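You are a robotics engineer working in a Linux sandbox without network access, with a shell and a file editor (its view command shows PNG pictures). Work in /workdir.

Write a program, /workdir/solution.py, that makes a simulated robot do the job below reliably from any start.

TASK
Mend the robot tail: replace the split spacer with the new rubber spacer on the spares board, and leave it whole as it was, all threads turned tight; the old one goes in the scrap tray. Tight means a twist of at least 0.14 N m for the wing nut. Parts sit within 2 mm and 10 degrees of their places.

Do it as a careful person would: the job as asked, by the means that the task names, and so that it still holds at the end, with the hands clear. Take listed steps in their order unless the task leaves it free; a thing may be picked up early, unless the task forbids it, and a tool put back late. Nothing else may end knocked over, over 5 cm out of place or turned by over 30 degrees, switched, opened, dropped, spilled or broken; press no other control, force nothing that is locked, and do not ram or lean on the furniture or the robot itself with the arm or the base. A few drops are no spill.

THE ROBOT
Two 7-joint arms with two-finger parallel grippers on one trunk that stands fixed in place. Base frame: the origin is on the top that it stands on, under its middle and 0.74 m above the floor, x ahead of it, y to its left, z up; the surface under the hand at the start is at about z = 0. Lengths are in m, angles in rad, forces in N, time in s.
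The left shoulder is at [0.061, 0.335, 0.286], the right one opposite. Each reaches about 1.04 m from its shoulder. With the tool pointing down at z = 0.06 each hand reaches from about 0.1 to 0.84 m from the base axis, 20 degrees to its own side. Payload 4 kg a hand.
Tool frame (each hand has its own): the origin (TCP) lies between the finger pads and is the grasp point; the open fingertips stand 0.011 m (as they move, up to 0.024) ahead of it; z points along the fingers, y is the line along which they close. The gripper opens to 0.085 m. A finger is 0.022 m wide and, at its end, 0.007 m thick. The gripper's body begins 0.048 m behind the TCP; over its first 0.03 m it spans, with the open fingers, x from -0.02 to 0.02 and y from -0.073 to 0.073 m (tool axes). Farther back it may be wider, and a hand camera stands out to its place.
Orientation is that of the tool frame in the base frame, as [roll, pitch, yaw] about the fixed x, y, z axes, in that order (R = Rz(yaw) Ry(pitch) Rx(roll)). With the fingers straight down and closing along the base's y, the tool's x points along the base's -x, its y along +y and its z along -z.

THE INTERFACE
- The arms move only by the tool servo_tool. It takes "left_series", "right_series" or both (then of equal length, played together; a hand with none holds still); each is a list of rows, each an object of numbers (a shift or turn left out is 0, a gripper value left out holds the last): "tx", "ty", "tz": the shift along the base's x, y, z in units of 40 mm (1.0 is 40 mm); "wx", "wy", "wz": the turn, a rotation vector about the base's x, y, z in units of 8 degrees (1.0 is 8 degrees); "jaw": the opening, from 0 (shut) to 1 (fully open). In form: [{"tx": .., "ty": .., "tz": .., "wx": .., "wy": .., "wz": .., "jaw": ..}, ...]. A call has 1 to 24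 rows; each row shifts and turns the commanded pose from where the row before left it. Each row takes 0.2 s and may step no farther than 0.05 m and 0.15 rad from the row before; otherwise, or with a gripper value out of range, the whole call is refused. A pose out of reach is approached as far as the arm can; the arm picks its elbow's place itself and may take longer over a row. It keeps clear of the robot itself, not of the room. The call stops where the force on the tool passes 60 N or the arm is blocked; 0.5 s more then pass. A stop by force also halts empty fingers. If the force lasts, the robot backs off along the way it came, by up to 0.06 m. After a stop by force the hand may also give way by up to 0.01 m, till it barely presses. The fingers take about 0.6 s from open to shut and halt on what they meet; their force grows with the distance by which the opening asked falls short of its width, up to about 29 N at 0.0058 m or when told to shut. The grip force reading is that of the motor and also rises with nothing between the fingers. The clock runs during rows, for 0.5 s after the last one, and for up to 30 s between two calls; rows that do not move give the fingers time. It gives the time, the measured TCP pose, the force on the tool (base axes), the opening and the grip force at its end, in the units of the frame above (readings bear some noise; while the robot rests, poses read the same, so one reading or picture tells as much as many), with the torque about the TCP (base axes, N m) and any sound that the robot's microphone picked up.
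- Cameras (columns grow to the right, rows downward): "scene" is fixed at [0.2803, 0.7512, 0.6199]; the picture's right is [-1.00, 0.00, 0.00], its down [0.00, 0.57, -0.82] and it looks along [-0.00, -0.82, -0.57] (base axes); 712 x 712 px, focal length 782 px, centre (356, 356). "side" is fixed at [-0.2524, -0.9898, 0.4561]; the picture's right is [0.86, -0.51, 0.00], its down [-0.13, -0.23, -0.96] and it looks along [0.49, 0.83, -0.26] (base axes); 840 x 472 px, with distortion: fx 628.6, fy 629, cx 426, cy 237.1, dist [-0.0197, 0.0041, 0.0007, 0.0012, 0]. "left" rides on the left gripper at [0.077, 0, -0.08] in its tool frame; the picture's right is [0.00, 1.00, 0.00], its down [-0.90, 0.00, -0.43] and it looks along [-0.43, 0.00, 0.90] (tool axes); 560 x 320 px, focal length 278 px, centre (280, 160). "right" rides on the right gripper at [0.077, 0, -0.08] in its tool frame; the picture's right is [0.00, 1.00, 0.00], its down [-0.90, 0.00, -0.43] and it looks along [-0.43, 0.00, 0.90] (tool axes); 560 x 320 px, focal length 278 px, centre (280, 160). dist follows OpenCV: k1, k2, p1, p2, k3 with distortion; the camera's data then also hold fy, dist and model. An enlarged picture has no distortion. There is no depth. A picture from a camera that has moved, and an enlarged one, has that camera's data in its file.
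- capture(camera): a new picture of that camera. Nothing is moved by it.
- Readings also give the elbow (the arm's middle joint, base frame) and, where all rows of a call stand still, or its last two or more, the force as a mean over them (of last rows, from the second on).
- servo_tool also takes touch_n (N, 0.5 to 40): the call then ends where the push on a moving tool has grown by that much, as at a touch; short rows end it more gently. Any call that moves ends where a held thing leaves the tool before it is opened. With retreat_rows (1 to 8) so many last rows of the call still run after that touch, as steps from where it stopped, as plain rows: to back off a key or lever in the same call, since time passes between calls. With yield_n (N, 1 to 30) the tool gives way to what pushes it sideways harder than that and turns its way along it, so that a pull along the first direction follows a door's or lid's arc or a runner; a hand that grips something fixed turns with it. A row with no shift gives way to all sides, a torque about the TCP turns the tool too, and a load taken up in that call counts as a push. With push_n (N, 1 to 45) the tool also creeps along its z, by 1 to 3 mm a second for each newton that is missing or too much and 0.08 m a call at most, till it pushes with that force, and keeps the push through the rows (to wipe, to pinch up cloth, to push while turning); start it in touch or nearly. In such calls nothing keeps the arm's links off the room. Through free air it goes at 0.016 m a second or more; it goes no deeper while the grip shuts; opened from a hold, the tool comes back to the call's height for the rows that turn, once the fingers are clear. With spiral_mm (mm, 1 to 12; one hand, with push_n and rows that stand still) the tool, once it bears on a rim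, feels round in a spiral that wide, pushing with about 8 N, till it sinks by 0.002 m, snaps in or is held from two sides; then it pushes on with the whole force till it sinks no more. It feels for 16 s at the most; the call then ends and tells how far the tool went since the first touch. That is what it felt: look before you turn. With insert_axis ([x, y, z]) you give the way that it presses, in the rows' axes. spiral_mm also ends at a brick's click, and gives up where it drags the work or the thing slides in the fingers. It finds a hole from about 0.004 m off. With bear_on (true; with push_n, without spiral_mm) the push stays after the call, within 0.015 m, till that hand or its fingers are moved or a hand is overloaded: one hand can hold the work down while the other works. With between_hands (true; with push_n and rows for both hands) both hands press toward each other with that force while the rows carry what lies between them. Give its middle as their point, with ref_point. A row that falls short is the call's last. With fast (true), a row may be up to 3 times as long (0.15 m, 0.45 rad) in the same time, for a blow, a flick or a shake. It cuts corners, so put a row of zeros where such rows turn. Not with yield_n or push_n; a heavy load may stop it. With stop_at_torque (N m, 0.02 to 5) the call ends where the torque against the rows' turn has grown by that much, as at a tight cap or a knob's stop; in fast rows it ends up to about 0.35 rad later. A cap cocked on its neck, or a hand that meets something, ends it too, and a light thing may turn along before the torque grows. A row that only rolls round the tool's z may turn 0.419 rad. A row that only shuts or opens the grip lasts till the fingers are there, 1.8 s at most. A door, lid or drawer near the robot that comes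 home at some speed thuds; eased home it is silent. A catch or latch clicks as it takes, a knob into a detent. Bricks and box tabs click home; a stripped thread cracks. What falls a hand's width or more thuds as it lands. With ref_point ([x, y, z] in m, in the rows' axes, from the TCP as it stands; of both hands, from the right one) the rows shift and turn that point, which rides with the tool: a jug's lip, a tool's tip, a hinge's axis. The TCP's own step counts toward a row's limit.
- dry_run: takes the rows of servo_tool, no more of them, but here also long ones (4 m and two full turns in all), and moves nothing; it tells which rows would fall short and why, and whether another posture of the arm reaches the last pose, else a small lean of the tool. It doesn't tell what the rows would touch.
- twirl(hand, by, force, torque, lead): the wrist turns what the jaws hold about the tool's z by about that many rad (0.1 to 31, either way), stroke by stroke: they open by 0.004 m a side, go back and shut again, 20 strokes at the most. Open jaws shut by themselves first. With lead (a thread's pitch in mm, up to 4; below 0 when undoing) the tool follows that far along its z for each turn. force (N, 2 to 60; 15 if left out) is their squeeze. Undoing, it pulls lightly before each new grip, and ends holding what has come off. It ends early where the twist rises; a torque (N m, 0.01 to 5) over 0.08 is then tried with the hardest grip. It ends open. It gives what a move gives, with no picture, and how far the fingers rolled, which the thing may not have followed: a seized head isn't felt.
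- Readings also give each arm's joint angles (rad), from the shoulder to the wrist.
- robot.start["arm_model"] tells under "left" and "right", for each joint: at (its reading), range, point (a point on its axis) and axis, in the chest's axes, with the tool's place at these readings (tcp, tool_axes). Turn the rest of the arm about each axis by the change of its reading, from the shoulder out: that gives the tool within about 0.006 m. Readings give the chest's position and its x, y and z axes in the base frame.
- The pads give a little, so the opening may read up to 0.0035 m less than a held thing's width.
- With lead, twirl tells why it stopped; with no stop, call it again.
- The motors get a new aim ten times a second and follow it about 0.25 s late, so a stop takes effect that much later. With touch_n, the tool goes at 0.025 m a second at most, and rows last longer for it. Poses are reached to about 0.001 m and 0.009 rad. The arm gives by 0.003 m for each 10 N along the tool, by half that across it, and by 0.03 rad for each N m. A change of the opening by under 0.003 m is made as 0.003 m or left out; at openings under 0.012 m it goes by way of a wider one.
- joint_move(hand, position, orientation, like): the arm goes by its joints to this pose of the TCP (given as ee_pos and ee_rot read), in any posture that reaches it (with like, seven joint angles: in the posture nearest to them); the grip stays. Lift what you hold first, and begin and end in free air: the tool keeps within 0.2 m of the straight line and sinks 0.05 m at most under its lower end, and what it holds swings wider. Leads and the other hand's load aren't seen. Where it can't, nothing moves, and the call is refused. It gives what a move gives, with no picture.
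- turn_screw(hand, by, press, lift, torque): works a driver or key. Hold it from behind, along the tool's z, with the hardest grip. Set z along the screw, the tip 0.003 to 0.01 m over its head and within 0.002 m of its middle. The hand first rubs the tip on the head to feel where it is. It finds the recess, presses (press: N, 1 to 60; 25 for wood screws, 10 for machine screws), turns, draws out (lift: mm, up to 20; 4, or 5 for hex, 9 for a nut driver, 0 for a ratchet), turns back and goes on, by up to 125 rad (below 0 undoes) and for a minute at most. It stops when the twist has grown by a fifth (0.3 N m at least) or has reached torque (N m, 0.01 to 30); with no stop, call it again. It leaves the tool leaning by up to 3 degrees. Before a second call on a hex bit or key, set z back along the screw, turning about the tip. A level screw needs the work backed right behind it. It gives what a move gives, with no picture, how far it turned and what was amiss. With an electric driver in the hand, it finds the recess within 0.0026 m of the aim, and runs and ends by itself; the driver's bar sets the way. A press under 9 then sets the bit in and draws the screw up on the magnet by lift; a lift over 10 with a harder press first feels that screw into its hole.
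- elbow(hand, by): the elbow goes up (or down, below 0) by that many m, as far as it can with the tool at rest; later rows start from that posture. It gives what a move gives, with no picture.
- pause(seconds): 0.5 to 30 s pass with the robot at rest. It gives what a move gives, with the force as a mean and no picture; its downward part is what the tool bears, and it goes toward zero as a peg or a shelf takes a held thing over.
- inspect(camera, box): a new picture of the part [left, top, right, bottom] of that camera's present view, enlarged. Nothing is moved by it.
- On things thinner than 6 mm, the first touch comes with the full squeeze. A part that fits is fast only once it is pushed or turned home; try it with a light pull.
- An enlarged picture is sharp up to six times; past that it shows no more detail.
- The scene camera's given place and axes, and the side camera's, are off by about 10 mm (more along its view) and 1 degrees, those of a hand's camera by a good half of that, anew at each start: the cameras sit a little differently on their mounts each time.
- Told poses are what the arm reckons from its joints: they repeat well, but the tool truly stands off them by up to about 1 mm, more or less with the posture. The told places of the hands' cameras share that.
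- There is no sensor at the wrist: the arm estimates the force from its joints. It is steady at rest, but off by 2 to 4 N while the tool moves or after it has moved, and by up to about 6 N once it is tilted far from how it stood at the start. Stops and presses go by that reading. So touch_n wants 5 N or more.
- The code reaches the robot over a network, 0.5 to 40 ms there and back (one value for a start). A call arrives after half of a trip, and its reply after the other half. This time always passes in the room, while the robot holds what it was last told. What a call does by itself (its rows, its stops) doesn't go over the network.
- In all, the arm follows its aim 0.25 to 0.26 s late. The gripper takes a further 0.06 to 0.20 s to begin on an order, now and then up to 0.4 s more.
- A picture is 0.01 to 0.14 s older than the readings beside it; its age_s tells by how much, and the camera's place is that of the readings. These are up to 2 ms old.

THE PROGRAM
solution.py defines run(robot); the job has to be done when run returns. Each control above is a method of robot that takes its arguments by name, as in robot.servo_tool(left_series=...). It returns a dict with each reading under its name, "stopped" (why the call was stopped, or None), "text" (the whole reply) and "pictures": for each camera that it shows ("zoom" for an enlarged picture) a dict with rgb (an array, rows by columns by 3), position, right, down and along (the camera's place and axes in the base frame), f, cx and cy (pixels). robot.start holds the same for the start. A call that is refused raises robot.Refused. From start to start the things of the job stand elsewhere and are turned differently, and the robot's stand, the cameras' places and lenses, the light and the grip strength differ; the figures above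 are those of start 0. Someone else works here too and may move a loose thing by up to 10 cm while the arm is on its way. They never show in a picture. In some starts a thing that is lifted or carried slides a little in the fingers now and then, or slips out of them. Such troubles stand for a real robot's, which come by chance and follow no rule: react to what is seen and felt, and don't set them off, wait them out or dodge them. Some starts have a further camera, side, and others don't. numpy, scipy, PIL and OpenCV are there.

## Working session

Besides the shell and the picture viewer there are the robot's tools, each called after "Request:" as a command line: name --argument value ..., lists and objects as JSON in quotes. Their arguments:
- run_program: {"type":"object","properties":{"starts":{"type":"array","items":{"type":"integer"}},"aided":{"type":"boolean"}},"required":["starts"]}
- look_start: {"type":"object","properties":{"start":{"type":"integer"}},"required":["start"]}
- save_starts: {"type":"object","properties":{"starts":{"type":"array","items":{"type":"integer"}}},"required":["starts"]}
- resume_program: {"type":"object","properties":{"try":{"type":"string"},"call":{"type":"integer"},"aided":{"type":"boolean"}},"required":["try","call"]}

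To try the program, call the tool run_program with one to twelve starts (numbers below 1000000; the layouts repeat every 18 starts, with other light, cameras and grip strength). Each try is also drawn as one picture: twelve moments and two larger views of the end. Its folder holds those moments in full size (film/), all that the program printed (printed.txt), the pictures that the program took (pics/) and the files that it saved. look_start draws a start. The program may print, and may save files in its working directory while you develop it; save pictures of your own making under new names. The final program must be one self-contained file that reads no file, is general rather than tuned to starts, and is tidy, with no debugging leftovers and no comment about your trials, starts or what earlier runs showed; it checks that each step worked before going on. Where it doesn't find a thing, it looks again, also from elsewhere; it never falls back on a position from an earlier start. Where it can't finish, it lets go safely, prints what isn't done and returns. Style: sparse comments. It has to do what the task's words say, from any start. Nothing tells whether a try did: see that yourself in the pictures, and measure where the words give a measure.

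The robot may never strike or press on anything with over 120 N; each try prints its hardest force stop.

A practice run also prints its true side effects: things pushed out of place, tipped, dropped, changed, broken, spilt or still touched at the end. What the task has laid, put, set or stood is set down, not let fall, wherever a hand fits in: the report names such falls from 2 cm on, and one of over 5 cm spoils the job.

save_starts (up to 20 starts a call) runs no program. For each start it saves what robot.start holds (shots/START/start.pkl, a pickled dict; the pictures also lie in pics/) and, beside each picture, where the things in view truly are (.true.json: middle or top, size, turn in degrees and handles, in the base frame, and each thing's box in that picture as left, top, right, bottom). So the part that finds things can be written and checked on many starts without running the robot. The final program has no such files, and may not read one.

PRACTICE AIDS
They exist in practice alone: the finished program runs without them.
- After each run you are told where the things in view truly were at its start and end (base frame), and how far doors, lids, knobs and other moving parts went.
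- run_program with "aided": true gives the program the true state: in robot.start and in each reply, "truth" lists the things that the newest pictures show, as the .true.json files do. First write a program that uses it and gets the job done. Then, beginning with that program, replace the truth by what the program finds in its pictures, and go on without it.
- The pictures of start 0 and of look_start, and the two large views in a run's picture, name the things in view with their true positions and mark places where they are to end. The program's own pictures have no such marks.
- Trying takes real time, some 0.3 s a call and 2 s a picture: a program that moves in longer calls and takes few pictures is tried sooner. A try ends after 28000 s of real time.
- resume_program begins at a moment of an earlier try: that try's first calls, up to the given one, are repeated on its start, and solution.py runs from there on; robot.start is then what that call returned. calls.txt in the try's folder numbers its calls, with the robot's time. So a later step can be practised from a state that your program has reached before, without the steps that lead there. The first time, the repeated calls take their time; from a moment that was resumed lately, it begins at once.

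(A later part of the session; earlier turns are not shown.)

```bash
cd /workdir; sed -n 1,480p dev/ctl.py
```

```text
# ---------------------------------------------------------------- arm

DOWN = np.diag([-1.0, 1.0, -1.0])
UPPER_ARM, FOREARM, WRIST = 0.421, 0.314, 0.31


class Mishap(Exception):
    """A step went wrong in a way that a fresh look may mend."""


def hand_pose(p, twist, pitch=0.0):
    return pose(p, rot(Z * twist) @ rot(Y * pitch) @ DOWN)


def raised(T, dz):
    return pose(Z * dz) @ T


def at_height(T, z):
    return raised(T, z - T[2, 3])


def swing_twist(T):
    axis = np.cross(-Z, T[:3, 2])
    swing = axis * np.arctan2(norm(axis), -T[2, 2]) / (norm(axis) + 1e-12)
    return swing, yaw_of(rot(-swing) @ T[:3, :3] @ DOWN)


class Arm:
    def __init__(self, robot, side):
        self.robot, self.side = robot, side
        self.shoulder = np.add(robot.start['chest position'], robot.start['arm_model'][side]['point'][1])
        self.read(robot.start)
        self.aim = self.T

    def read(self, reply):
        value = lambda name: reply[self.side + '_' + name]
        self.T = pose(value('ee_pos'), Rotation.from_euler('xyz', value('ee_rot')).as_matrix())
        self.force, self.torque = np.array(value('contact_force')), value('moment')[2]
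        self.width, self.squeeze, self.roll = value('grip_width'), value('finger_force'), value('joint angles')[6]
        self.text = reply['text']
        self.time = reply['time_s']  #DEV

    def easy_twist(self, T):
        """The twist at which the wrist's roll is in the middle of its range."""
        wrist = apply(T, -WRIST * Z) - self.shoulder
        return np.arctan2(wrist[1], wrist[0]) + PI

    def twist(self, T):
        middle = self.easy_twist(T)
        return middle + wrap(swing_twist(T)[1] - middle)

    def strain(self, T):
        """How awkward a pose is for the arm; infinite where it is out of reach."""
        wrist = apply(T, -WRIST * Z) - self.shoulder
        d, roll = norm(wrist), self.twist(T) - self.easy_twist(T)
        if not 0.255 < d < 0.715 or abs(roll) > 2.55:
            return np.inf
        side = np.cross(Z, wrist) / norm(wrist[:2])
        elbow = rot(-side * np.arccos((UPPER_ARM ** 2 + d * d - FOREARM ** 2) / (2 * UPPER_ARM * d))) @ wrist * UPPER_ARM / d
        bend = np.arctan2(np.cross(wrist - elbow, T[:3, 2]) @ side, (wrist - elbow) @ T[:3, 2])
        cramped = max(0, 0.3 - d) * 10 + max(0, d - 0.67) * 10 + max(0, 0.25 - bend) + max(0, bend - 1.7) * 4
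        return 0.3 * (roll / 2) ** 4 + 2 * (T[:3, 2] @ side) ** 2 + cramped

    def between(self, start, goal, step, turn):
        (s0, t0), (s1, t1) = swing_twist(start), swing_twist(goal)
        by = wrap(t1 - t0)
        if abs(by) > 0.5 and self.side == 'left':
            by = self.twist(goal) - self.twist(start)
        shift = goal[:3, 3] - start[:3, 3]
        n = int(np.ceil(max(norm(shift) / step, (norm(s1 - s0) + abs(by)) / turn)))
        share = np.cumsum(np.r_[0.5, np.ones(n - 1), 0.5, 0.15] if n > 1 else [0.7, 0.3])
        return [pose(start[:3, 3] + f * shift, rot(s0 + f * (s1 - s0)) @ rot(Z * (t0 + f * by)) @ DOWN) for f in share / share[-1]]

    def rows(self, poses):
        T, rows = self.aim, []
        for goal in poses:
            shift, turn = np.round(goal[:3, 3] - T[:3, 3], 4), np.round(rotvec(goal[:3, :3] @ T[:3, :3].T), 3)
            T = pose(T[:3, 3] + shift, rot(turn) @ T[:3, :3])
            rows.append(dict(zip(('tx', 'ty', 'tz', 'wx', 'wy', 'wz'), np.r_[shift / 0.04, turn / np.radians(8)].tolist())))
        return {self.side + '_series': rows}, T

    def can_reach(self, *goals):
        poses = [T for a, b in zip((self.aim,) + goals, goals) for T in self.between(a, b, 0.3, 0.9)]
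        return len(poses) <= 24 and 'fall short' not in self.robot.dry_run(**self.rows(poses)[0])['text']

    def push(self, goal, step=0.04, turn=0.143, **options):
        """Go toward the goal; False if a touch ended the move."""
        poses = self.between(self.aim, goal, step, turn)
        for i in range(0, len(poses), 24):
            rows, end = self.rows(poses[i:i + 24])
            reply = self.robot.servo_tool(**rows, **options)
            self.read(reply)
            self.aim = self.T if reply['stopped'] else end
            if reply['stopped']:
                if 'as was asked' not in reply['stopped']:
                    raise Mishap(reply['stopped'])
                return False
        return True

    def move(self, goal, **pace):
        """A move through free air."""
        self.push(goal, **pace)
        error = self.T[:3, 3] - goal[:3, 3]
        if norm(error) > 0.005 or norm(rotvec(self.T[:3, :3] @ goal[:3, :3].T)) > 0.04:
            self.aim = self.T
            raise Mishap('the hand fell short of its goal')
        self.aim = pose(0.4 * error) @ self.aim

    def settle(self, goal, **pace):
        """A move through free air that ends within a third of a millimetre sideways."""
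        self.move(goal, **pace)
        for _ in range(2):
            if norm(self.T[:2, 3] - goal[:2, 3]) > 0.35 * MM:
                self.aim = pose(self.T[:3, 3], self.aim[:3, :3])
                self.push(goal)

    def feel(self, z, force=7, step=0.005, slack=2 * MM):
        """Go straight up or down to z; stops at a touch that lasts. Tells how far it fell short."""
        while True:
            before = self.T[2, 3]
            arrived = self.push(at_height(self.aim, z), step=step, touch_n=force)
            short = abs(self.T[2, 3] - z)
            if arrived or short < slack or abs(self.T[2, 3] - before) < 1.5 * MM:
                return short

    def jaws(self, width):
        self.read(self.robot.servo_tool(**{self.side + '_series': [{'jaw': float(min(width / 0.085, 1))}]}))


def hand_points(width):
    """Points on the hand's outside, in its own frame; all but the fingertips with some margin."""
    y, tips = width / 2, reach_of(width)
    half = [(x, y + d, tips) for x in (-0.011, 0, 0.011) for d in (0, 0.007)]
    half += [(x, y + d, tips - back) for x in (-0.014, 0.014) for d, back in ((0.018, 0.014), (0.028, 0.03), (0.036, 0.045))]
    half += [(x, d, -0.043) for x in (-0.027, 0.027) for d in (0, 0.04, 0.078)]
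    half += [(x, d, -0.05) for x in (0.05, 0.08, 0.11) for d in (0, 0.035)]
    half += [(0.06 * np.cos(a), 0.06 * np.sin(a), z) for a in np.arange(5) * PI / 4 for z in (-0.09, -0.18, -0.3)]
    return np.vstack([half, np.multiply(half, [1, -1, 1])])


# ---------------------------------------------------------------- table

WOOD, BOARD, TRAY, GREY, ORANGE, OTHER, UNSEEN = range(7)
TINTS = np.array([(0, 0), (-0.27, -0.11), (0.75, -0.17), (-0.13, -0.22), (0.52, 0.58)])
CELL = 0.004
GRID = np.stack(np.meshgrid(np.arange(-0.04, 0.8, CELL), np.arange(-0.64, 0.72, CELL), [0.0], indexing='ij'), -1)[:, :, 0]


def tint(rgb):
    logs = np.log(rgb + 8)
    return logs[..., :2] - logs[..., 1:]


def morph(mask, how, size):
    return cv2.morphologyEx(np.uint8(mask), how, cv2.getStructuringElement(cv2.MORPH_ELLIPSE, (size, size))) > 0


def blobs(mask, least):
    count, labels, stats, _ = cv2.connectedComponentsWithStats(np.uint8(mask))
    order = sorted(range(1, count), key=lambda i: -stats[i, cv2.CC_STAT_AREA])
    return [labels == i for i in order if stats[i, cv2.CC_STAT_AREA] >= least]


def hull(points, shape):
    mask = np.zeros(shape, np.uint8)
    cv2.fillConvexPoly(mask, cv2.convexHull(np.int32(np.clip(points, -4000, 4000))), 1)
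    return mask > 0


def depth_in(mask):
    return cv2.distanceTransform(np.uint8(mask), cv2.DIST_L2, 5) * CELL


def distance_to(p):
    return norm(GRID[..., :2] - p[:2], axis=-1)


class Table:
    """What lies where on the table top, judged by colour against the bare wood."""

    def __init__(self, views):
        near = GRID[(abs(GRID[..., 0] - 0.24) < 0.12) & (abs(GRID[..., 1]) < 0.4)][::3]
        wood = np.vstack([view.colour(near) for view in views])
        self.tint, self.light = np.median(tint(wood), 0), np.median(wood.mean(1))
        self.label = np.full(GRID.shape[:2], UNSEEN)
        self.tall = np.zeros(GRID.shape[:2], bool)

    def classify(self, rgb):
        gap = norm((tint(rgb) - self.tint)[..., None, :] - TINTS, axis=-1)
        label = gap.argmin(-1)
        return np.where(gap.min(-1) < np.array([0.13, 0.12, 0.45, 0.2, 0.4])[label], label, OTHER)

    def labels(self, view, known=()):
        """The picture's colour classes, with the fingers and the known things blanked."""
        label = self.classify(cv2.GaussianBlur(view.rgb, (0, 0), 0.8))
        hidden = np.zeros(label.shape, bool)
        hidden[int(view.project(apply(view.hand, (0.011, 0, reach_of(view.width))))[1]):] = True
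        for points in known:
            hidden |= hull(view.project(points), label.shape)
        return np.where(morph(hidden, cv2.MORPH_DILATE, 11), UNSEEN, label)

    def note(self, view, known, lasting=False):
        uv = view.project(GRID)
        col, row = np.int32(np.clip(uv + 0.5, 0, view.size - 1)).transpose(2, 0, 1)
        label = np.where(view.inside(uv), self.labels(view, known)[row, col], UNSEEN)
        self.label = np.where(label == UNSEEN, self.label, label)
        if lasting:
            for blob in blobs(morph((label != WOOD) & (label != UNSEEN) & (label != TRAY), cv2.MORPH_OPEN, 5), 0.02 / CELL ** 2):
                self.tall |= blob

    def outline(self, label):
        found = blobs(morph(morph((self.label == label) & ~self.tall, cv2.MORPH_OPEN, 3), cv2.MORPH_CLOSE, 5), 0.002 / CELL ** 2)
        return morph(hull(np.argwhere(found[0])[:, ::-1], self.tall.shape), cv2.MORPH_DILATE, 3) if found else np.zeros_like(self.tall)

    def heights(self):
        board, tray = self.outline(BOARD), self.outline(TRAY)
        strange = (self.label != WOOD) & ((self.label != UNSEEN) | (GRID[..., 0] > 0.5))
        strange = morph(strange & ~morph(board, cv2.MORPH_DILATE, 9) & ~tray, cv2.MORPH_OPEN, 3) | self.tall
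        return np.maximum(np.maximum(0.008 * board, 0.032 * tray), strange * np.minimum(0.02 + 2 * depth_in(strange), 0.28))

    def room(self):
        """How far each place is from anything but bare wood."""
        return np.minimum(depth_in(~morph(self.label != WOOD, cv2.MORPH_OPEN, 2)), depth_in(~self.tall) - 0.025)

    def stand_place(self, views):
        """Where a grey column stands on a dark plate amid the wood."""
        places = GRID[::2, ::2].reshape(-1, 1, 3)
        circle = np.array([(np.cos(a), np.sin(a), 0) for a in np.arange(16) * PI / 8])
        score = 0
        for view in views:
            label = self.labels(view)
            dark = (label == GREY) & (view.rgb.mean(2) < 0.72 * self.light)
            for mask, points in ((dark, 0.046 * circle + 0.014 * Z), (label == WOOD, 0.085 * circle),
                                 ((label == GREY) & ~dark, np.outer(np.linspace(0.04, 0.11, 6), Z))):
                score = score + view.sample(np.float32(mask), view.project(places + points))[..., 0].mean(1)
        return places[score.argmax(), 0]


# ---------------------------------------------------------------- the tail

ROD_TOP, THREAD_START, PITCH, TIGHT = 0.177, 0.155, 0.001, 0.14
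ROD, PLATE, SPACER = rod_shape(), plate_shape(), spacer_shape()
FINS = fins_shape([(28, 28), (25, 54), (22, 80)])
TAIL_PROFILE = [(0.047, 0.07), (0.042, 0.125), (0.035, 0.167), (0.014, 0.203)]
TURNS = np.arange(-12, 12) * PI / 12


class Part:
    def __init__(self, name, shape, width, seat, colour, period=None, tips=2.5 * MM, pitch=0.0):
        self.name, self.shape, self.width, self.seat, self.colour = name, shape, width, seat, colour
        self.period, self.tips, self.pitch = period, tips, pitch
        self.pose, self.on_tail = None, False

    @property
    def middle(self):
        return apply(self.pose, self.shape.middle)

    def points(self, T=None):
        return apply(self.pose if T is None else T, self.shape.marks[::5, :3] * MM)

    def grip(self, turn, pitch=0.0, tips=None):
        """The hand's pose in the part's frame, with the lowest corner of the pads at the height tips."""
        x = -0.012 * pitch
        height = (self.tips if tips is None else tips) + (0.011 - abs(x)) * abs(np.sin(pitch))
        return hand_pose(Z * height, turn, pitch) @ pose((-x, 0, -reach_of(self.width)))

    def grips(self):
        """Ways to take it, each with its cost."""
        if self.period == PI:
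            return [(0, self.grip(turn)) for turn in (-PI / 2, PI / 2)]
        if self.period:
            return [(2 * abs(d), self.grip(turn + d)) for turn in (0, PI) for d in (-0.5, 0, 0.5)]
        if self.on_tail:
            return [(0.2 * (pitch < 0), self.grip(turn, pitch)) for turn in TURNS for pitch in {self.pitch, -self.pitch}]
        return [(2 * abs(abs(pitch) - self.pitch) + 0.2 * (pitch < 0) + 300 * more, self.grip(turn, pitch, self.tips + more))
                for turn in TURNS for pitch in np.arange(-3, 4) * 0.25 for more in (0, 1.5 * MM, 3 * MM)]

    def rests(self, xy):
        """Ways in which it may lie near xy."""
        yaws = np.arange(0, self.period, PI / 12) if self.period else [0.0]
        poses = [upright(xy, z, yaw) for z in (0, 0.008, 0.014) for yaw in yaws]
        if self.shape is SPACER:
            poses += [upright(xy, 0.011, yaw) @ pose(R=rot(Y * 0.43)) @ pose(-self.shape.middle) for yaw in TURNS[::2]]
        return poses


class Job:
    def __init__(self, robot):
        self.robot = robot
        self.arm, self.other_arm = Arm(robot, 'left'), Arm(robot, 'right')
        self.mount, self.stand, self.table = CAMERA, None, None
        self.held = self.in_hand = None
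        self.tip = Part('tip', tip_shape(), 0.018, 0.167, ORANGE, tips=3 * MM)
        self.nut = Part('wing nut', nut_shape(), 0.034, 0.149, None, PI)
        self.upper = Part('top segment', segment_shape(16), 0.032, 0.131, GREY, 2 * PI, 3.5 * MM)
        self.spacer = Part('top spacer', SPACER, 0.033, 0.121, ORANGE, tips=2 * MM)
        self.lower = Part('second segment', segment_shape(19), 0.038, 0.105, GREY, 2 * PI, 5.5 * MM)
        self.split = Part('split spacer', SPACER, 0.033, 0.096, OTHER, tips=1.5 * MM, pitch=0.5)
        self.new = Part('new spacer', SPACER, 0.033, 0.096, ORANGE, tips=1.5 * MM, pitch=0.5)
        self.stack = [self.tip, self.nut, self.upper, self.spacer, self.lower]
        self.parts = self.stack + [self.split, self.new]

    # ------------------------------------------------------------ getting about

    def loose_parts(self, but=None):
        return [p for p in self.parts if p.pose is not None and not p.on_tail and p not in (self.held, but)]

    def terrain(self, target=None, tail=True):
        """The height of everything that the hand must keep over, except the part that it is after."""
        H = self.table.heights()
        if target is not None and not target.on_tail:
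            H[(distance_to(target.middle) < target.shape.radius + 0.012) & (H > 0.009) & ~self.table.outline(TRAY)] = 0
        for part in self.loose_parts(target):
            footprint = hull((part.points()[:, 1::-1] - GRID[0, 0, 1::-1]) / CELL + 0.5, H.shape)
            H = np.maximum(H, morph(footprint, cv2.MORPH_DILATE, 3) * part.points()[:, 2].max())
        if tail:
            H = np.maximum(H, 0.014 * (abs(apply(inv(self.stand), GRID)).max(-1) < 0.055))
            for radius, height in TAIL_PROFILE:
                H = np.maximum(H, height * (distance_to(self.stand[:3, 3]) < radius))
        return H

    def clearance(self, T, H, points):
        P = apply(T, points)
        i, j = np.clip(np.int32((P[:, :2] - GRID[0, 0, :2]) / CELL + 0.5), 0, np.array(H.shape) - 1).T
        return (P[:, 2] - H[i, j]).min()

    def choose(self, options, H, width):
        """The cheapest of the (cost, hand pose) options that is clear and in reach."""
        points = np.vstack([hand_points(width), hand_points(width + 0.014)])
        ranked = sorted(((cost + self.arm.strain(T), T) for cost, T in options), key=lambda o: o[0])
        clear = (T for cost, T in ranked if cost < np.inf and T[2, 2] < -0.65 and self.clearance(T, H, points) > 0.5 * MM)
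        for _, T in zip(range(25), clear):
            high = max(T[2, 3], self.arm.aim[2, 3], 0.22)
            if self.arm.can_reach(at_height(self.arm.aim, high), at_height(T, high), T):
                return T
        raise Mishap('no clear pose is in reach')

    def travel(self, goal):
        """Up, across and down to a pose in free air."""
        arm, H = self.arm, self.terrain()
        points = hand_points(arm.width)
        if self.held:
            points = np.vstack([points, self.held.points(self.in_hand)])
        way = arm.between(at_height(arm.aim, 0), at_height(goal, 0), 0.008, 0.1)
        high = max([0.012 - self.clearance(T, H, points) for T in way] + [arm.aim[2, 3], goal[2, 3]])
        while high < 0.26 and min(norm(apply(raised(T, high), -WRIST * Z) - arm.shoulder) for T in way) < 0.26:
            high += 0.02
        if high > arm.aim[2, 3] + 0.003:
            arm.move(at_height(arm.aim, high), step=0.03)
        arm.move(at_height(goal, high), step=0.025 if self.held else 0.04)
        if high > goal[2, 3] + 0.001:
            arm.move(goal, step=0.025)

    def hover(self, p, z):
        """Bring the hand, pointing down, over a place."""
        now = self.arm.twist(self.arm.aim)
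        options = [(0.1 * abs(self.arm.twist(T) - now) + 5 * (T[2, 3] - z), T)
                   for T in (hand_pose((p[0], p[1], z + dz), twist) for twist in TURNS for dz in (0, 0.05, 0.1, 0.15, 0.2))]
        self.travel(self.choose(options, self.terrain() + 0.02, self.arm.width))

    # ------------------------------------------------------------ looking

    def picture(self, points=None, margin=0.012):
        """The hand camera's whole view, or the part of it round these points."""
        if points is None:
            picture = self.robot.capture(camera='left')['pictures']['left']
        else:
            whole = View(self.robot.start['pictures']['left'], np.zeros(3), self.mount, 0)
            whole.hand = self.arm.T
            whole.set_mount(self.mount)
            uv, aspect = whole.project(points), whole.size / whole.size[1]
            half = (np.ptp(uv, axis=0) / 2 / aspect).max() + margin * whole.f / norm(points.mean(0) - whole.eye)
            half = aspect * np.clip(half, whole.size[1] / 10, whole.size[1] / 2)
            centre = np.clip((uv.min(0) + uv.max(0)) / 2, half, whole.size - half)
            picture = self.robot.inspect(camera='left', box=np.int32(np.r_[centre - half, centre + half]).tolist())['pictures']['zoom']
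        return View(picture, self.arm.T[:3, 3], self.mount, self.arm.width)

    def known_things(self, view, but=None):
        things = [part.points() for part in self.loose_parts(but)]
        if self.held:
            things.append(self.held.points(view.hand @ self.in_hand))
        things.append(apply(self.stand, PLATE.marks[:, :3] * MM * 1.1))
        for radius, height in TAIL_PROFILE:
            things.append(apply(self.stand, np.vstack([ring(radius - 0.004, z, 0.01)[:, :3] for z in (0, height)])))
        return things

    def map_table(self):
        view = self.picture()
        self.table.note(view, self.known_things(view))
        return view

    def survey(self):
        views = []
        for y in (0.12, -0.16):
            self.arm.move(at_height(self.arm.aim, 0.4))
            self.arm.move(hand_pose((0.22, y, 0.4), 0.1))
            views.append(self.picture())
        return views

    def move_stand(self, T):
        for part in self.parts:
            if part.on_tail:
                part.pose = T @ inv(self.stand) @ part.pose
        self.stand = T

    def occluders(self, view):
        return [(self.held.shape, view.hand @ self.in_hand)] if self.held else []

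    def fit_plate(self, view, T, yaws, span):
        guesses = [T @ upright((0, 0), 0, yaw) for yaw in yaws]
        score, T = locate(view, PLATE, guesses, span, (0.01, 0.01, 3e-4, 1e-4, 1e-4, 0.1), self.occluders(view))
        return score, upright(T[:2, 3], 0, yaw_of(T))

    def fin_side(self, views, T):
        """The stand's pose turned by quarters till its x axis points along the fins."""
        quarters = [T @ upright((0, 0), 0, k * PI / 2) for k in range(4)]
        return max(quarters, key=lambda Q: sum(slide(view, FINS, Q, 0.002, self.occluders(view))[0] for view in views))

    def calibrate(self, place):
        """Find the tail and the camera's true mount together, from five sides."""
        middle = self.arm.easy_twist(hand_pose(place, 0))
        stand, yaws, seen = upright(place), np.arange(9) * PI / 18, []
        for turn, aside, z in ((-PI / 2, 0.05, 0.3), (-PI / 2, 0, 0.245), (0, 0, 0.245), (PI / 2, 0, 0.245), (PI / 2, -0.05, 0.3)):
            goal = hand_pose(stand[:3, 3] + Z * z, middle + turn) @ pose(Y * aside)
            if not seen:
                self.arm.move(at_height(goal, 0.36))
            self.arm.move(goal)
            view = self.picture(apply(stand, np.vstack([PLATE.marks[:, :3] * MM, Z * 0.205])), 0.02)
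            plate_score, stand = locate(view, PLATE, [stand @ upright((0, 0), 0, yaw) for yaw in yaws], 0.025, (0.01, 0.01, 0.005, 0.01, 0.01, 0.1))
            tip_score, tip = locate(view, self.tip.shape, [raised(stand, self.tip.seat)], 0.015, (0.01, 0.01, 0.005, 0.01, 0.01, 1e-4))
            note('cal', plate_score, tip_score, stand[:3, 3], tip[:3, 3]); sketch(view, 'cal', (PLATE, stand), (self.tip.shape, tip))  #DEV
            if min(plate_score, tip_score) < 0.45:
                raise Mishap('the tail is not where it seemed')
            seen.append((view, matches(view, PLATE, stand, 2.5), matches(view, self.tip.shape, tip, 2.5)))
            stand, yaws = upright(stand[:2, 3], 0, yaw_of(stand)), [0]
        sigma = np.array([0.005] * 3 + [0.01] * 3 + [0.01, 0.01, 0.05, 0.001, 0.001])

        def errors(x):
            d = x * sigma
            T, result = stand @ upright(d[6:8], 0, d[8]), []
            for view, plate, tip in seen:
                view.set_mount(nudged(CAMERA, d[:6]))
                result += [misfit(view, T @ upright(d[9:]), plate), misfit(view, raised(T, self.tip.seat), tip)]
            return result

        weight = 0.3 * np.concatenate([found[3] for _, *both in seen for found in both])
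        x = solve(lambda x: np.concatenate(errors(x)), np.zeros(11), weight, (100, 30, 10, 5, 3, 2, 2))
        note('mount', x * sigma * 1000, np.array([np.median(abs(e)) for e in errors(x)]))  #DEV
        if max(np.median(abs(e)) for e in errors(x)) > 2.5:
            raise Mishap('the tail moved while it was measured')
        d = x * sigma
        self.mount = nudged(CAMERA, d[:6])
        self.stand = self.fin_side([view for view, _, _ in seen], stand @ upright(d[6:8], 0, d[8]))

    def see_stand(self):
        """Measure the stand from over it; look for it afresh if it has been moved."""
        for _ in range(3):
            view = self.picture(apply(self.stand, PLATE.marks[:, :3] * MM), 0.025)
            score, T = self.fit_plate(view, self.stand, (-0.2, 0, 0.2), 0.02)
            note('stand', score, T[:2, 3] - self.stand[:2, 3], np.degrees(yaw_of(T))); sketch(view, 'stand', (PLATE, T))  #DEV
            if score > 0.5:
                return self.move_stand(T)
            back = self.arm.aim
            views = self.survey()
            place = self.table.stand_place(views)
            self.arm.move(hand_pose(place + 0.3 * Z, self.arm.easy_twist(hand_pose(place, 0))))
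            view = self.picture(apply(upright(place), PLATE.marks[:, :3] * MM), 0.035)
            score, T = self.fit_plate(view, upright(place), np.arange(9) * PI / 18, 0.025)
            if score > 0.5:
                self.move_stand(self.fin_side(views + [view], T))
                for view in views:
                    self.table.note(view, self.known_things(view))
                raise Mishap('the tail has been moved')
            self.travel(back)
        raise Mishap('the tail is not to be seen')

    def see_rod(self):
        self.see_stand()
        view = self.picture(apply(self.stand, [Z * 0.16, Z * ROD_TOP]))
```

```bash
cd /workdir; sed -n 481,1100p dev/ctl.py
```

```text
        score, T = locate(view, ROD, [self.stand], 0.002, (0.002, 0.002, 1e-5, 1e-5, 1e-5, 1e-4), self.occluders(view))
        note('rod', score, T[:2, 3] - self.stand[:2, 3]); sketch(view, 'rod', (ROD, T))  #DEV
        if score > 0.4 and norm(T[:2, 3] - self.stand[:2, 3]) < 0.002:
            self.move_stand(upright(T[:2, 3], 0, yaw_of(self.stand)))

    def fit(self, view, part, guesses, span, sigma, others=()):
        """The part's best fit in a picture, or None if its outline or colour is wrong."""
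        sigma = np.multiply(sigma, [1, 1, 1, 1, 1, 1 if part.period else 1e-3])
        score, T = locate(view, part.shape, guesses, span, sigma, others, keep=min(6, 2 + len(guesses) // 4))
        rim = (8, 20) if part is self.tip else (11, part.shape.middle[2] * 2000)
        labels = self.table.classify(view.colour(apply(T, ring(0.6 * rim[0] if part is self.tip else rim[0], rim[1], 2)[:, :3] * MM)))
        right = {ORANGE: labels == ORANGE, GREY: labels != ORANGE, OTHER: (labels == OTHER) | (labels == WOOD)}.get(part.colour, labels != ORANGE)
        good = score > (0.36 if part is self.nut else 0.45) and right.sum() > 0.55 * len(labels)
        note('fit', part.name, good, score, right.mean(), T[:3, 3], np.degrees(T[:2, 2]), np.degrees(yaw_of(T)), truth(part, T)); sketch(view, part.name, (part.shape, T, others))  #DEV
        return T if good else None

    def see(self, part):
        """Measure a part where it is believed to be; False if it isn't there."""
        view = self.picture(part.points(), 0.016)
        if part.on_tail:
            T = self.fit(view, part, [part.pose], 0.008, (0.005, 0.005, 0.001, 0.02, 0.02, 0.2), [(ROD, self.stand)])
            if T is None or abs(T[2, 3] - part.pose[2, 3]) > 0.004:
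                return False
            self.move_stand(pose(np.r_[T[:2, 3] - self.stand[:2, 3], 0]) @ self.stand)
        else:
            T = self.fit(view, part, [part.pose], 0.012, (0.005, 0.005, 0.002, 0.05, 0.05, 0.2))
        if T is not None:
            part.pose = self.levelled(part, T)
        return T is not None

    def levelled(self, part, T):
        """A pose that is level within the measuring error, made exactly so."""
        if T[2, 2] < np.cos(0.09):
            return T
        middle = apply(T, part.shape.middle)
        return upright(middle, middle[2] - part.shape.middle[2], yaw_of(T))

    def see_hold(self):
        """Measure how the held part sits in the fingers."""
        part = self.held
        view = self.picture(part.points(self.arm.T @ self.in_hand), 0.014)
        was = view.hand @ self.in_hand
        pads = view.hand @ pose(Z * 0.018)
        T = self.fit(view, part, [was], 0.004, (0.004, 0.004, 0.003, 0.08, 0.08, 0.15))
        if T is None:
            tilts = [pads @ pose(R=rot(Y * a)) @ inv(pads) @ raised(was, -dz) for a in np.arange(-4, 5) * 0.15 for dz in (0, 0.005)]
            T = self.fit(view, part, tilts, 0.01, (0.005, 0.005, 0.005, 0.1, 0.1, 0.2))
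        elif abs(T[2, 3] - was[2, 3]) < 1.5 * MM and T[:3, 2] @ was[:3, 2] > np.cos(0.05):
            start = pose(np.r_[T[:2, 3], was[2, 3]], was[:3, :3] @ rot(Z * yaw_of(inv(was) @ T)))
            T = refine(view, part.shape, start, (0.004, 0.004, 1e-4, 0.005, 0.005, 0.1 if part.period else 1e-4))[1]
        if T is None:
            raise Mishap('the %s is not seen in the fingers' % part.name)
        note('hold', part.name, (inv(view.hand) @ T)[:3, 3] - self.in_hand[:3, 3], np.degrees(rotvec((inv(was) @ T)[:3, :3])))  #DEV
        self.in_hand = inv(view.hand) @ T

    def find_on_rod(self, part):
        if any(p.on_tail and p is not part and p.seat >= part.seat for p in self.parts):
            return False
        self.hover(self.stand[:3, 3], 0.25)
        self.see_stand()
        heights = np.r_[np.arange(part.seat, ROD_TOP, 0.004), ROD_TOP]
        yaws = np.arange(0, part.period, PI / 8) if part.period else [0]
        view = self.picture(np.vstack([part.points(raised(self.stand, z)) for z in heights[[0, -1]]]))
        guesses = [self.stand @ upright((0, 0), z, yaw) for z in heights for yaw in yaws]
        T = self.fit(view, part, guesses, 0.001, (0.001, 0.001, 0.003, 0.05, 0.05, 0.2), [(ROD, self.stand)])
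        if T is None or norm(T[:2, 3] - self.stand[:2, 3]) > 0.003 or T[2, 3] < part.seat - 0.003:
            return False
        part.pose, part.on_tail = self.levelled(part, T), True
        return True

    def candidates(self, view, part):
        """Places of patches in a whole picture that have about the part's colour and size."""
        label = self.table.labels(view, self.known_things(view, part))
        mask = label == ORANGE if part.colour == ORANGE else (label == GREY) | (label == OTHER)
        places = []
        for blob in blobs(morph(morph(mask, cv2.MORPH_CLOSE, 3), cv2.MORPH_OPEN, 2), 8):
            P = view.ground(np.argwhere(blob)[:, ::-1].astype(float), 0.01)
            around = label[morph(blob, cv2.MORPH_DILATE, 15) & ~blob]
            if 0.012 < np.ptp(P, axis=0).max() < 0.08 and np.isin(around, (WOOD, BOARD, TRAY, UNSEEN)).mean() > 0.45:
                places.append(P.mean(0))
        return places

    def find(self, part, views=()):
        """Look for a part: on the rod, round its last place, then all over the table."""
        last = None if part.pose is None else part.middle
        if last is not None and norm(last[:2] - self.stand[:2, 3]) < 0.03 and self.find_on_rod(part):
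            return
        part.on_tail, tried = False, []
        tail = self.stand[:3, 3]
        lookouts = [] if last is None else [last]
        lookouts += [tail + d for d in ((0, 0.12, 0), (0, -0.12, 0), (0.1, 0.25, 0), (0.05, -0.28, 0))] + [np.array((0.25, y, 0)) for y in (0.2, -0.1)]
        for source in list(views) + lookouts:
            if not isinstance(source, View):
                try:
                    self.hover(source, 0.28)
                except Mishap:
                    continue
                source = self.map_table()
            places = self.candidates(source, part)
            note('candidates', np.array(places)); sketch(source, 'seek')  #DEV
            for p in sorted(places, key=lambda p: 0 if last is None else norm(p - last)):
                if any(norm(p - q) < 0.02 for q in tried) or norm(p[:2] - self.arm.shoulder[:2]) > 0.75:
                    continue
                tried.append(p)
                self.hover(p, 0.12)
                view = self.picture(p + np.array([-X, X, -Y, Y]) * 0.025, 0.015)
                T = self.fit(view, part, part.rests(p), 0.018, (0.005, 0.005, 0.003, 0.1, 0.1, 0.2))
                if T is not None:
                    part.pose = self.levelled(part, T)
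                    return
        raise Mishap('the %s is not to be found' % part.name)

    def see_tray(self):
        """The middle of the tray's floor, with x along its length."""
        for attempt in range(3):
            cells = GRID[self.table.outline(TRAY)]
            if len(cells):
                self.hover(cells.mean(0), 0.24)
                view = self.map_table()
                label = self.table.labels(view, self.known_things(view)[-5:])
                for blob in blobs(morph(label == TRAY, cv2.MORPH_CLOSE, 5), 1000)[:1]:
                    rim = view.ground(np.argwhere(blob)[:, ::-1].astype(float), 0.027)
                    centre, size, angle = cv2.minAreaRect(np.float32(rim[:, :2]))
                    note('tray', centre, size, angle); sketch(view, 'tray')  #DEV
                    if min(size) > 0.08 and max(size) > 0.1:
                        return upright(centre, 0.004, np.radians(angle) + PI / 2 * (size[1] > size[0]))
            if attempt or not len(cells):
                for view in self.survey():
                    self.table.note(view, self.known_things(view))
        raise Mishap('the scrap tray is not to be found')

    # ------------------------------------------------------------ taking and setting down

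    def seats(self, part):
        """The poses that a part may have on the tail, each with its cost."""
        turns = [0] if part.period == 2 * PI else TURNS
        cost = lambda turn: 2 * abs(wrap(turn, PI / 2)) if part is self.new else 0.3 * abs(turn)
        return [(cost(turn), self.stand @ upright((0, 0), part.seat, turn)) for turn in turns]

    def approach(self, part, for_tail=False):
        """Bring the open hand over a part and measure it from there; gives the grip."""
        for _ in range(3):
            options = [(cost, part.pose @ G) for cost, G in part.grips()]
            if for_tail and part.period == 2 * PI:
                options = [(cost + self.arm.strain(self.seats(part)[0][1] @ inv(part.pose) @ T), T) for cost, T in options]
            T = self.choose(options, self.terrain(part, not part.on_tail), part.width)
            was = part.pose
            self.travel(at_height(T, 0.245) if part.on_tail else raised(T, 0.055))
            self.arm.jaws(part.width + 0.014)
            if not self.see(part):
                self.find(part)
            elif norm(part.pose[:3, 3] - was[:3, 3]) < 0.006 and norm(rotvec((inv(was) @ part.pose)[:3, :3])) < 0.12:
                return inv(was) @ T
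        raise Mishap('the %s does not stay in its place' % part.name)

    def descend(self, T):
        """Lower the open fingers round a part."""
        self.arm.move(at_height(T, self.arm.aim[2, 3]))
        if self.arm.feel(T[2, 3] + 0.008) > 0.003:
            raise Mishap('something is under the fingers')
        self.arm.settle(raised(T, 0.006))
        if self.arm.feel(T[2, 3], step=0.003) > 2.5 * MM:
            raise Mishap('something is under the fingers')

    def holds(self, part):
        return -0.0045 < self.arm.width - part.width < 0.0015 and self.arm.squeeze > 3

    def take(self, part, for_tail):
        arm = self.arm
        if part is self.nut and part.on_tail:
            self.spin_nut(2 * PI * max(1, round((THREAD_START - part.pose[2, 3]) / PITCH) + 0.3))
        grip = self.approach(part, for_tail)
        self.descend(part.pose @ grip)
        arm.jaws(part.width - 0.0018 if part is self.new else 0)
        note('gripped', part.name, arm.width, arm.squeeze, (inv(part.pose @ grip) @ arm.T)[:3, 3], arm.force)  #DEV
        if not self.holds(part):
            raise Mishap('the fingers missed the %s' % part.name)
        self.held, self.in_hand = part, inv(arm.T) @ part.pose
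        self.in_hand[1, 3] -= apply(self.in_hand, part.shape.middle)[1]
        if part.on_tail:
            self.draw_off(part)
        else:
            arm.move(raised(arm.aim, 0.04), step=0.012)

    def draw_off(self, part):
        arm, start, load = self.arm, self.arm.aim, self.arm.force[2]
        clear = start[2, 3] + ROD_TOP + 0.012 - part.pose[2, 3]
        if part is self.tip:
            arm.push(raised(start, 0.012), step=0.004)
            free = arm.force[2] > load - 8
        else:
            free = arm.feel(clear, force=8) < 0.004
        note('drawn', free, arm.force, arm.text[-40:])  #DEV
        if not free:
            arm.feel(start[2, 3])
            self.release()
            raise Mishap('the %s sticks on the rod' % part.name)
        part.on_tail = False
        arm.move(at_height(arm.aim, clear + 0.01), step=0.015)

    def release(self, spread=0.014):
        self.held.pose = self.arm.T @ self.in_hand
        width, self.held = self.held.width, None
        self.arm.jaws(width + spread)

    def set_down(self, place, spread=0.014):
        """Lower the held part from over its place till the ground bears it, and let go."""
        arm, part = self.arm, self.held
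        self.travel(raised(place @ inv(self.in_hand), 0.05))
        self.see_hold()
        goal = place @ inv(self.in_hand)
        arm.move(raised(goal, 0.04))
        short = arm.feel(goal[2, 3] - 0.004, force=6, step=0.004, slack=0.007)
        note('set down', part.name, short - 0.004, arm.force)  #DEV
        if short > 0.008:
            raise Mishap('something is under the %s' % part.name)
        self.release(spread)
        part.pose = self.levelled(part, part.pose)
        arm.move(raised(arm.aim, 0.055), step=0.02)

    def free_spot(self, part):
        room, H = self.table.room(), self.terrain()
        reach = distance_to(self.arm.shoulder)
        for other in self.loose_parts():
            room = np.minimum(room, distance_to(other.middle) - (0.04 if other is self.new else 0.022))
        tail = distance_to(self.stand[:3, 3])
        cost = tail + 4 * np.maximum(0, 0.055 - room) + 2 * np.maximum(0, 0.3 - reach) + 2 * np.maximum(0, reach - 0.6)
        cost[(room < 0.038) | (tail < 0.135) | (reach < 0.255) | (reach > 0.7)] = np.inf
        options, now = [], self.arm.twist(self.arm.aim)
        for _ in range(5):
            best = np.unravel_index(cost.argmin(), cost.shape)
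            poses = [upright(GRID[best], 0, turn) @ inv(self.in_hand) for turn in TURNS]
            options += [(10 * cost[best] + 0.1 * abs(self.arm.twist(T) - now), T) for T in poses]
            cost[distance_to(GRID[best]) < 0.04] = np.inf
        return self.choose(options, H - 0.003, part.width) @ self.in_hand

    def lay_aside(self, part):
        for _ in range(3):
            place = self.free_spot(part)
            goal = place @ inv(self.in_hand)
            self.travel(at_height(goal, 0.2) @ pose(-0.02 * X))
            self.map_table()
            if self.table.room()[distance_to(place[:3, 3]) < CELL].max() > 0.033:
                break
        self.set_down(place)
        if not self.see(part):
            self.find(part)

    def scrap(self, part):
        tray = self.tray = self.see_tray()
        poses = [tray @ upright((0, 0), 0, turn) @ inv(self.in_hand) for turn in TURNS]
        H = self.terrain()
        H[(abs(apply(inv(tray), GRID)[..., :2]) < (0.049, 0.039)).all(-1)] = 0
        H[self.table.outline(TRAY) & (abs(apply(inv(tray), GRID)[..., :2]) > (0.06, 0.05)).any(-1)] = 0
        goal = self.choose([(3 * abs(T[:3, 1] @ tray[:3, 1]), T) for T in poses], H - 0.008, part.width - 0.006)
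        self.set_down(goal @ self.in_hand, 0.008)
        if not self.see(part):
            self.find(part)

    # ------------------------------------------------------------ putting together

    def put_on(self, part):
        arm = self.arm
        options = [(cost, seat @ inv(self.in_hand)) for cost, seat in self.seats(part)]
        seat = inv(self.stand) @ self.choose(options, self.terrain(tail=False), part.width) @ self.in_hand
        goal = lambda z, shift=0: at_height(pose(shift * np.ones(3)) @ self.stand @ seat, z) @ inv(self.in_hand)
        for forward, sideways in ((0, 0), (0, 0), (1.2, 0), (-1.2, 0), (0, 1.2), (0, -1.2)):
            ahead = np.cross(goal(0)[:3, 1], -Z)
            self.travel(goal(ROD_TOP + 0.038, -0.035 * ahead))
            self.see_hold()
            self.see_rod()
            shift = (forward * ahead + sideways * goal(0)[:3, 1]) * MM
            arm.move(goal(ROD_TOP + 0.016, shift), step=0.02)
            arm.settle(goal(ROD_TOP + 0.004, shift), step=0.01)
            if self.press_tip(goal(part.seat)) if part is self.tip else self.slide_down(part, goal):
                part.on_tail = True
                self.release()
                part.pose = at_height(self.stand @ seat, THREAD_START if part is self.nut else part.seat)
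                arm.move(at_height(arm.aim, 0.245), step=0.02)
                if not self.see(part):
                    self.find(part)
                return
            arm.feel(goal(ROD_TOP + 0.015)[2, 3], force=10)
        raise Mishap('the %s does not go onto the rod' % part.name)

    def slide_down(self, part, goal):
        arm = self.arm
        rest = THREAD_START if part is self.nut else part.seat
        bottom = goal(rest)[2, 3] - 0.003
        above = arm.feel(bottom, force=6, step=0.004, slack=4.5 * MM) - 0.003
        note('slid', part.name, above, arm.force)  #DEV
        for turn in (0.05, -0.1, 0.05):
            if above < 1.5 * MM or rest + above > ROD_TOP - 0.003:
                break
            arm.push(self.stand @ upright((0, 0), 0, turn) @ inv(self.stand) @ arm.aim)
            above = arm.feel(bottom, force=9, step=0.003, slack=4.5 * MM) - 0.003
            note('slid', part.name, above, arm.force)  #DEV
        return above < (0.012 if part.shape is SPACER else 0.003)

    def press_tip(self, home):
        arm = self.arm
        for _ in range(2):
            arm.push(at_height(arm.aim, home[2, 3] - 0.006), step=0.003, touch_n=20)
            note('pressed', arm.T[2, 3] - home[2, 3], arm.force, arm.text[-60:])  #DEV
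            if 'snap' in arm.text or arm.T[2, 3] < home[2, 3] + 1.5 * MM:
                return True
        return False

    # ------------------------------------------------------------ the wing nut

    def nut_hand(self, twist, dz=0.0):
        return hand_pose(np.r_[self.stand[:2, 3], self.nut.pose[2, 3] + dz + self.nut.tips + reach_of(self.nut.width)], twist)

    def grip_wings(self, direction):
        """Grip the wing tips where the wrist has room to turn this way; gives the twist and the room."""
        arm, nut = self.arm, self.nut
        first = arm.easy_twist(self.nut_hand(0)) - direction * 2.2
        twist = first + direction * ((direction * (yaw_of(nut.pose) + PI / 2 - first) + 0.02) % PI - 0.02)
        arm.jaws(0.05)
        arm.move(self.nut_hand(twist), turn=0.25)
        arm.settle(self.nut_hand(twist))
        arm.jaws(0)
        if abs(arm.width - nut.width) > 0.0015:
            raise Mishap('the fingers missed the wings')
        return twist, min(PI, 4.4 - abs(twist - first))

    def turn_nut(self, twist, by):
        lead = by / (2 * PI) * PITCH
        self.arm.push(self.nut_hand(twist + by, lead * (2 if by < 0 else 1)))
        z = np.clip(self.nut.pose[2, 3] + lead, self.nut.seat, THREAD_START)
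        self.nut.pose = upright(self.stand[:2, 3], z, twist + by - PI / 2)

    def spin_nut(self, angle):
        """Turn the nut on the rod, half a turn a stroke; above zero undoes it."""
        arm, direction = self.arm, np.sign(angle)
        grip = self.approach(self.nut)
        self.descend(self.nut.pose @ grip)
        while abs(angle) > 0.01:
            twist, room = self.grip_wings(direction)
            by = direction * min(room, abs(angle))
            self.turn_nut(twist, by)
            angle -= by
            note('stroke', angle / 2 / PI, arm.width, arm.torque, arm.force, arm.roll)  #DEV
        arm.jaws(0.05)
        arm.move(at_height(arm.aim, 0.245), step=0.02)

    def see_wings(self):
        """The yaws of the nut and of the stand, seen past the fingers."""
        view = self.picture(np.vstack([self.nut.points(), apply(self.stand, PLATE.marks[:, :3] * MM)]), 0.004)
        guesses = [self.nut.pose @ upright((0, 0), 0, yaw) for yaw in (0, 0.15, 0.3)]
        T = self.fit(view, self.nut, guesses, 0.002, (0.002, 0.002, 5e-4, 1e-3, 1e-3, 0.2), [(ROD, self.stand)])
        score, stand = self.fit_plate(view, self.stand, (-0.2, -0.1, 0), 0.004)
        note('wings', score, np.degrees(yaw_of(stand)))  #DEV
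        if T is None or score < 0.3:
            raise Mishap('the wing nut is not to be seen')
        self.nut.pose = upright(self.stand[:2, 3], self.nut.pose[2, 3], yaw_of(T))
        self.stand = upright(self.stand[:2, 3], 0, yaw_of(stand))
        return yaw_of(T), yaw_of(stand)

    def let_twist_go(self):
        """Open the fingers; gives the twist that they held till then."""
        held = self.arm.torque
        self.arm.jaws(0.05)
        return held - self.arm.torque

    def screw_down(self):
        arm, nut = self.arm, self.nut
        note('nut placed at', np.degrees(wrap(yaw_of(nut.pose) - yaw_of(self.stand))))  #DEV
        self.spin_nut(-2 * PI * 5.2)
        self.see_stand()
        self.descend(nut.pose @ self.approach(nut))
        stopped = False
        for _ in range(6):
            twist, room = self.grip_wings(-1)
            lag, stand = np.subtract(self.see_wings(), (twist, 0))
            for _ in range(int(room / 0.25)):
                self.turn_nut(twist, -0.25)
                twist -= 0.25
                yaw, now = self.see_wings()
                note('  lag', np.degrees(wrap(yaw - twist - lag, PI)), np.degrees(wrap(now - stand)), arm.torque, arm.width)  #DEV
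                stopped = wrap(yaw - twist - lag, PI) > 0.06 or wrap(now - stand) < -0.04
                if stopped:
                    break
            note('twist held', self.let_twist_go(), np.degrees(wrap(yaw_of(nut.pose) - yaw_of(self.stand))))  #DEV
            if stopped:
                break
        experiment(self)  #DEV
        arm.jaws(0.05)
        arm.move(at_height(arm.aim, 0.245), step=0.02)

    # ------------------------------------------------------------ the job

    def seated(self, part):
        rest = THREAD_START if part is self.nut else part.seat
        yaw = wrap(yaw_of(part.pose) - yaw_of(self.stand)) if part.period == 2 * PI else 0
        return part.on_tail and part.pose[2, 3] < rest + 1.8 * MM and part.pose[2, 2] > np.cos(0.14) and abs(yaw) < 0.14

    def in_tray(self, part):
        return self.tray is not None and not part.on_tail and (abs(apply(inv(self.tray), part.middle)) < (0.05, 0.04, 0.02)).all()

    def recover(self):
        """Get clear after a mishap, keeping what is still held."""
        arm = self.arm
        arm.read(self.robot.pause(seconds=1.0))
        arm.aim = arm.T
        if self.held and not self.holds(self.held):
            self.release()
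        elif not self.held:
            arm.jaws(max(arm.width, 0.05))
        if arm.aim[2, 3] < 0.245:
            arm.feel(0.25, force=12)

    def keep_trying(self, step, tries=5):
        for attempt in range(tries):
            try:
                return step(attempt)
            except (Mishap, self.robot.Refused) as mishap:
                note('MISHAP', repr(mishap))  #DEV
                last = mishap
                try:
                    self.recover()
                except Mishap:
                    pass
        raise last

    def bring(self, part, place, is_there):
        def step(attempt):
            if attempt and not self.held:
                self.find(part)
                if is_there(part):
                    return
            if not self.held:
                self.take(part, place == self.put_on)
            place(part)
            if not is_there(part):
                raise Mishap('the %s did not end in its place' % part.name)
        note('=== bring', part.name, place.__name__)  #DEV
        self.keep_trying(step)

    def prepare(self):
        right, left = self.other_arm, self.arm
        right.move(at_height(right.aim, 0.4))
        park = hand_pose((0.28, -0.62, 0.42), 0)
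        right.move(hand_pose(park[:3, 3], swing_twist(right.aim)[1] + right.easy_twist(park) - right.easy_twist(right.aim)))
        left.move(at_height(left.aim, 0.4))
        left.read(self.robot.joint_move(hand='left', position=[0.22, 0.12, 0.4], orientation=[PI, 0, PI + 0.1], like=[0.9, -0.2, 0, 1.7, 0, 1.6, 2.2]))
        left.aim = left.T

        def step(attempt):
            views = self.survey()
            self.table = Table(views)
            self.calibrate(self.table.stand_place(views))
            return views
        views = self.keep_trying(step, 3)
        self.tray = None
        for part in self.stack + [self.split]:
            part.pose, part.on_tail = raised(self.stand, part.seat), True
        for view in views:
            view.set_mount(self.mount)
            self.table.note(view, self.known_things(view), lasting=True)
        self.keep_trying(lambda attempt: self.find(self.new, views[:2 * (attempt == 0)]), 2)

    def mend(self):
        self.prepare()
        for part in self.stack:
            self.bring(part, self.lay_aside, lambda p: not p.on_tail)
        self.bring(self.split, self.scrap, self.in_tray)
        for part in [self.new] + self.stack[::-1]:
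            self.bring(part, self.put_on, self.seated)
            if part is self.nut:
                self.screw_down()
        self.arm.move(at_height(self.arm.aim, 0.32))


def run(robot):
    Job(robot).mend()
```

```bash
cd /workdir; cat dev/hooks.py dev/build.py
```

```text
# ---- dev hooks
import pickle as _pk, traceback as _tb, os as _os
_out = open('out.txt', 'w'); _S = {'n': 0, 'job': None, 'truth': None, 'log': []}
_os.makedirs('sk', exist_ok=True)
def _fmt(x):
    if isinstance(x, (float, np.floating)): return '%.4g' % round(float(x), 4)
    if isinstance(x, (np.ndarray, tuple)): return str(np.round(np.array(x, float), 4).tolist()).replace(' ', '')
    return str(x).replace('\n', ' ')
def note(*a):
    _out.write('%5.0f %s\n' % (_S['job'].arm.time, ' '.join(_fmt(x) for x in a))); _out.flush()
def truth(part, T):
    names = {'tip': 'tail tip', 'wing nut': 'wing nut', 'split spacer': 'split spacer'}
    name = names.get(part.name, 'tail segment' if part.period else 'rubber spacer')
    c = apply(T, part.shape.middle + (X * 0.0065 if name == 'tail segment' else 0))
    ts = [t for t in _S['truth'] or [] if t['name'] == name and 'centre' in t]
    if not ts: return ''
    t = min(ts, key=lambda t: norm(c - t['centre']))
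    return 'err %s yaw %s tilt %s' % (_fmt(np.round((c - t['centre']) * 1000, 1)), t['yaw'], t['tilt'])
def sketch(view, tag, *items):
    im = np.clip(view.rgb, 0, 255).astype(np.uint8).copy()
    for it in items:
        for u in view.outline(*it)[1]: im[int(round(u[1])), int(round(u[0]))] = (0, 255, 0)
    _S['n'] += 1
    cv2.imwrite('sk_%03d_t%d_%s.jpg' % (_S['n'], _S['job'].arm.time, tag.replace(' ', '')), im[..., ::-1], [cv2.IMWRITE_JPEG_QUALITY, 88])
    _S['log'].append(dict(tag=tag, t=_S['job'].arm.time, rgb=np.uint8(view.rgb), hand=view.hand, mount=inv(view.hand) @ view.camera, f=view.f, centre=view.centre, width=view.width,
                          items=[it[1] for it in items], truth=_S['truth'], stand=_S['job'].stand))
class _Spy:
    def __init__(s, r): s._r = r
    def __getattr__(s, k):
        f = getattr(s._r, k)
        if k in ('start', 'Refused'): return f
        def g(**kw):
            o = f(**kw)
            if k in ('capture', 'inspect'): _S['truth'] = o.get('truth')
            if k == 'dry_run' and 'fall short' in o['text']: note('   dry', o['text'][:150])
            if k != 'dry_run':
                ex = [l for l in o['text'].split('\n') if l.startswith(('heard', 'left hand', 'right hand'))]
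                if ex: note('   >>', ex)
                if o.get('stopped') and 'as was asked' not in o['stopped']: note('   STOP', o['stopped'])
            return o
        return g
_init = Job.__init__
def _init2(s, r): _init(s, r); _S['job'] = s
Job.__init__ = _init2
_run = run
def run(robot):
    try:
        _run(_Spy(robot)); note('END')
    except BaseException:
        note('CRASH', _tb.format_exc()[-900:])
    finally:
        _pk.dump(_S['log'], open('log.pkl', 'wb'))
        j = _S['job']
        if j.table is not None and j.stand is not None:
            pal = np.array([(190, 160, 120), (100, 160, 120), (200, 30, 30), (170, 170, 180), (250, 120, 0), (120, 0, 160), (0, 0, 0)], np.uint8)
            im = np.hstack([pal[j.table.label], np.dstack([np.uint8(np.sqrt(j.terrain() / 0.28) * 255)] * 3)])
            cv2.imwrite('map.png', im[..., ::-1])
def experiment(j):
    arm, nut = j.arm, j.nut
    for by in (0.07, 0.14):
        twist, room = j.grip_wings(-1); a = arm.torque
        j.turn_nut(twist, -by); b = arm.torque
        note('EXP tips', by, a, b, 'held', j.let_twist_go(), np.degrees(j.see_wings()))
    for last in (0.1, 0.25, 0.45, 0.5):
        mid = arm.easy_twist(j.nut_hand(0)); twist = mid + 0.3 + wrap(yaw_of(nut.pose) - mid - 0.3, PI)
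        arm.move(j.nut_hand(twist, 0.001), turn=0.25); arm.settle(j.nut_hand(twist, 0.001)); arm.jaws(0); a = arm.torque; w = arm.width
        arm.push(j.nut_hand(twist - last, 0.001), turn=0.07); b = arm.torque; w2 = arm.width
        arm.jaws(0.028); c = arm.torque; arm.jaws(0.05)
        note('EXP hub', last, w, w2, a, b, 'held', b - c, b - arm.torque, np.degrees(j.see_wings()))
import sys
src=open('/workdir/dev/vis.py').read().rstrip()+'\n\n\n'+open('/workdir/dev/ctl.py').read()
if 'final' in sys.argv:
    src=''.join(l for l in src.splitlines(True) if '#DEV' not in l)
else:
    src+=open('/workdir/dev/hooks.py').read()
open(sys.argv[-1] if sys.argv[-1].endswith('.py') and len(sys.argv)>1 else '/workdir/solution.py','w').write(src)
compile(src,'s','exec'); print(len(src.splitlines()),'lines')
```

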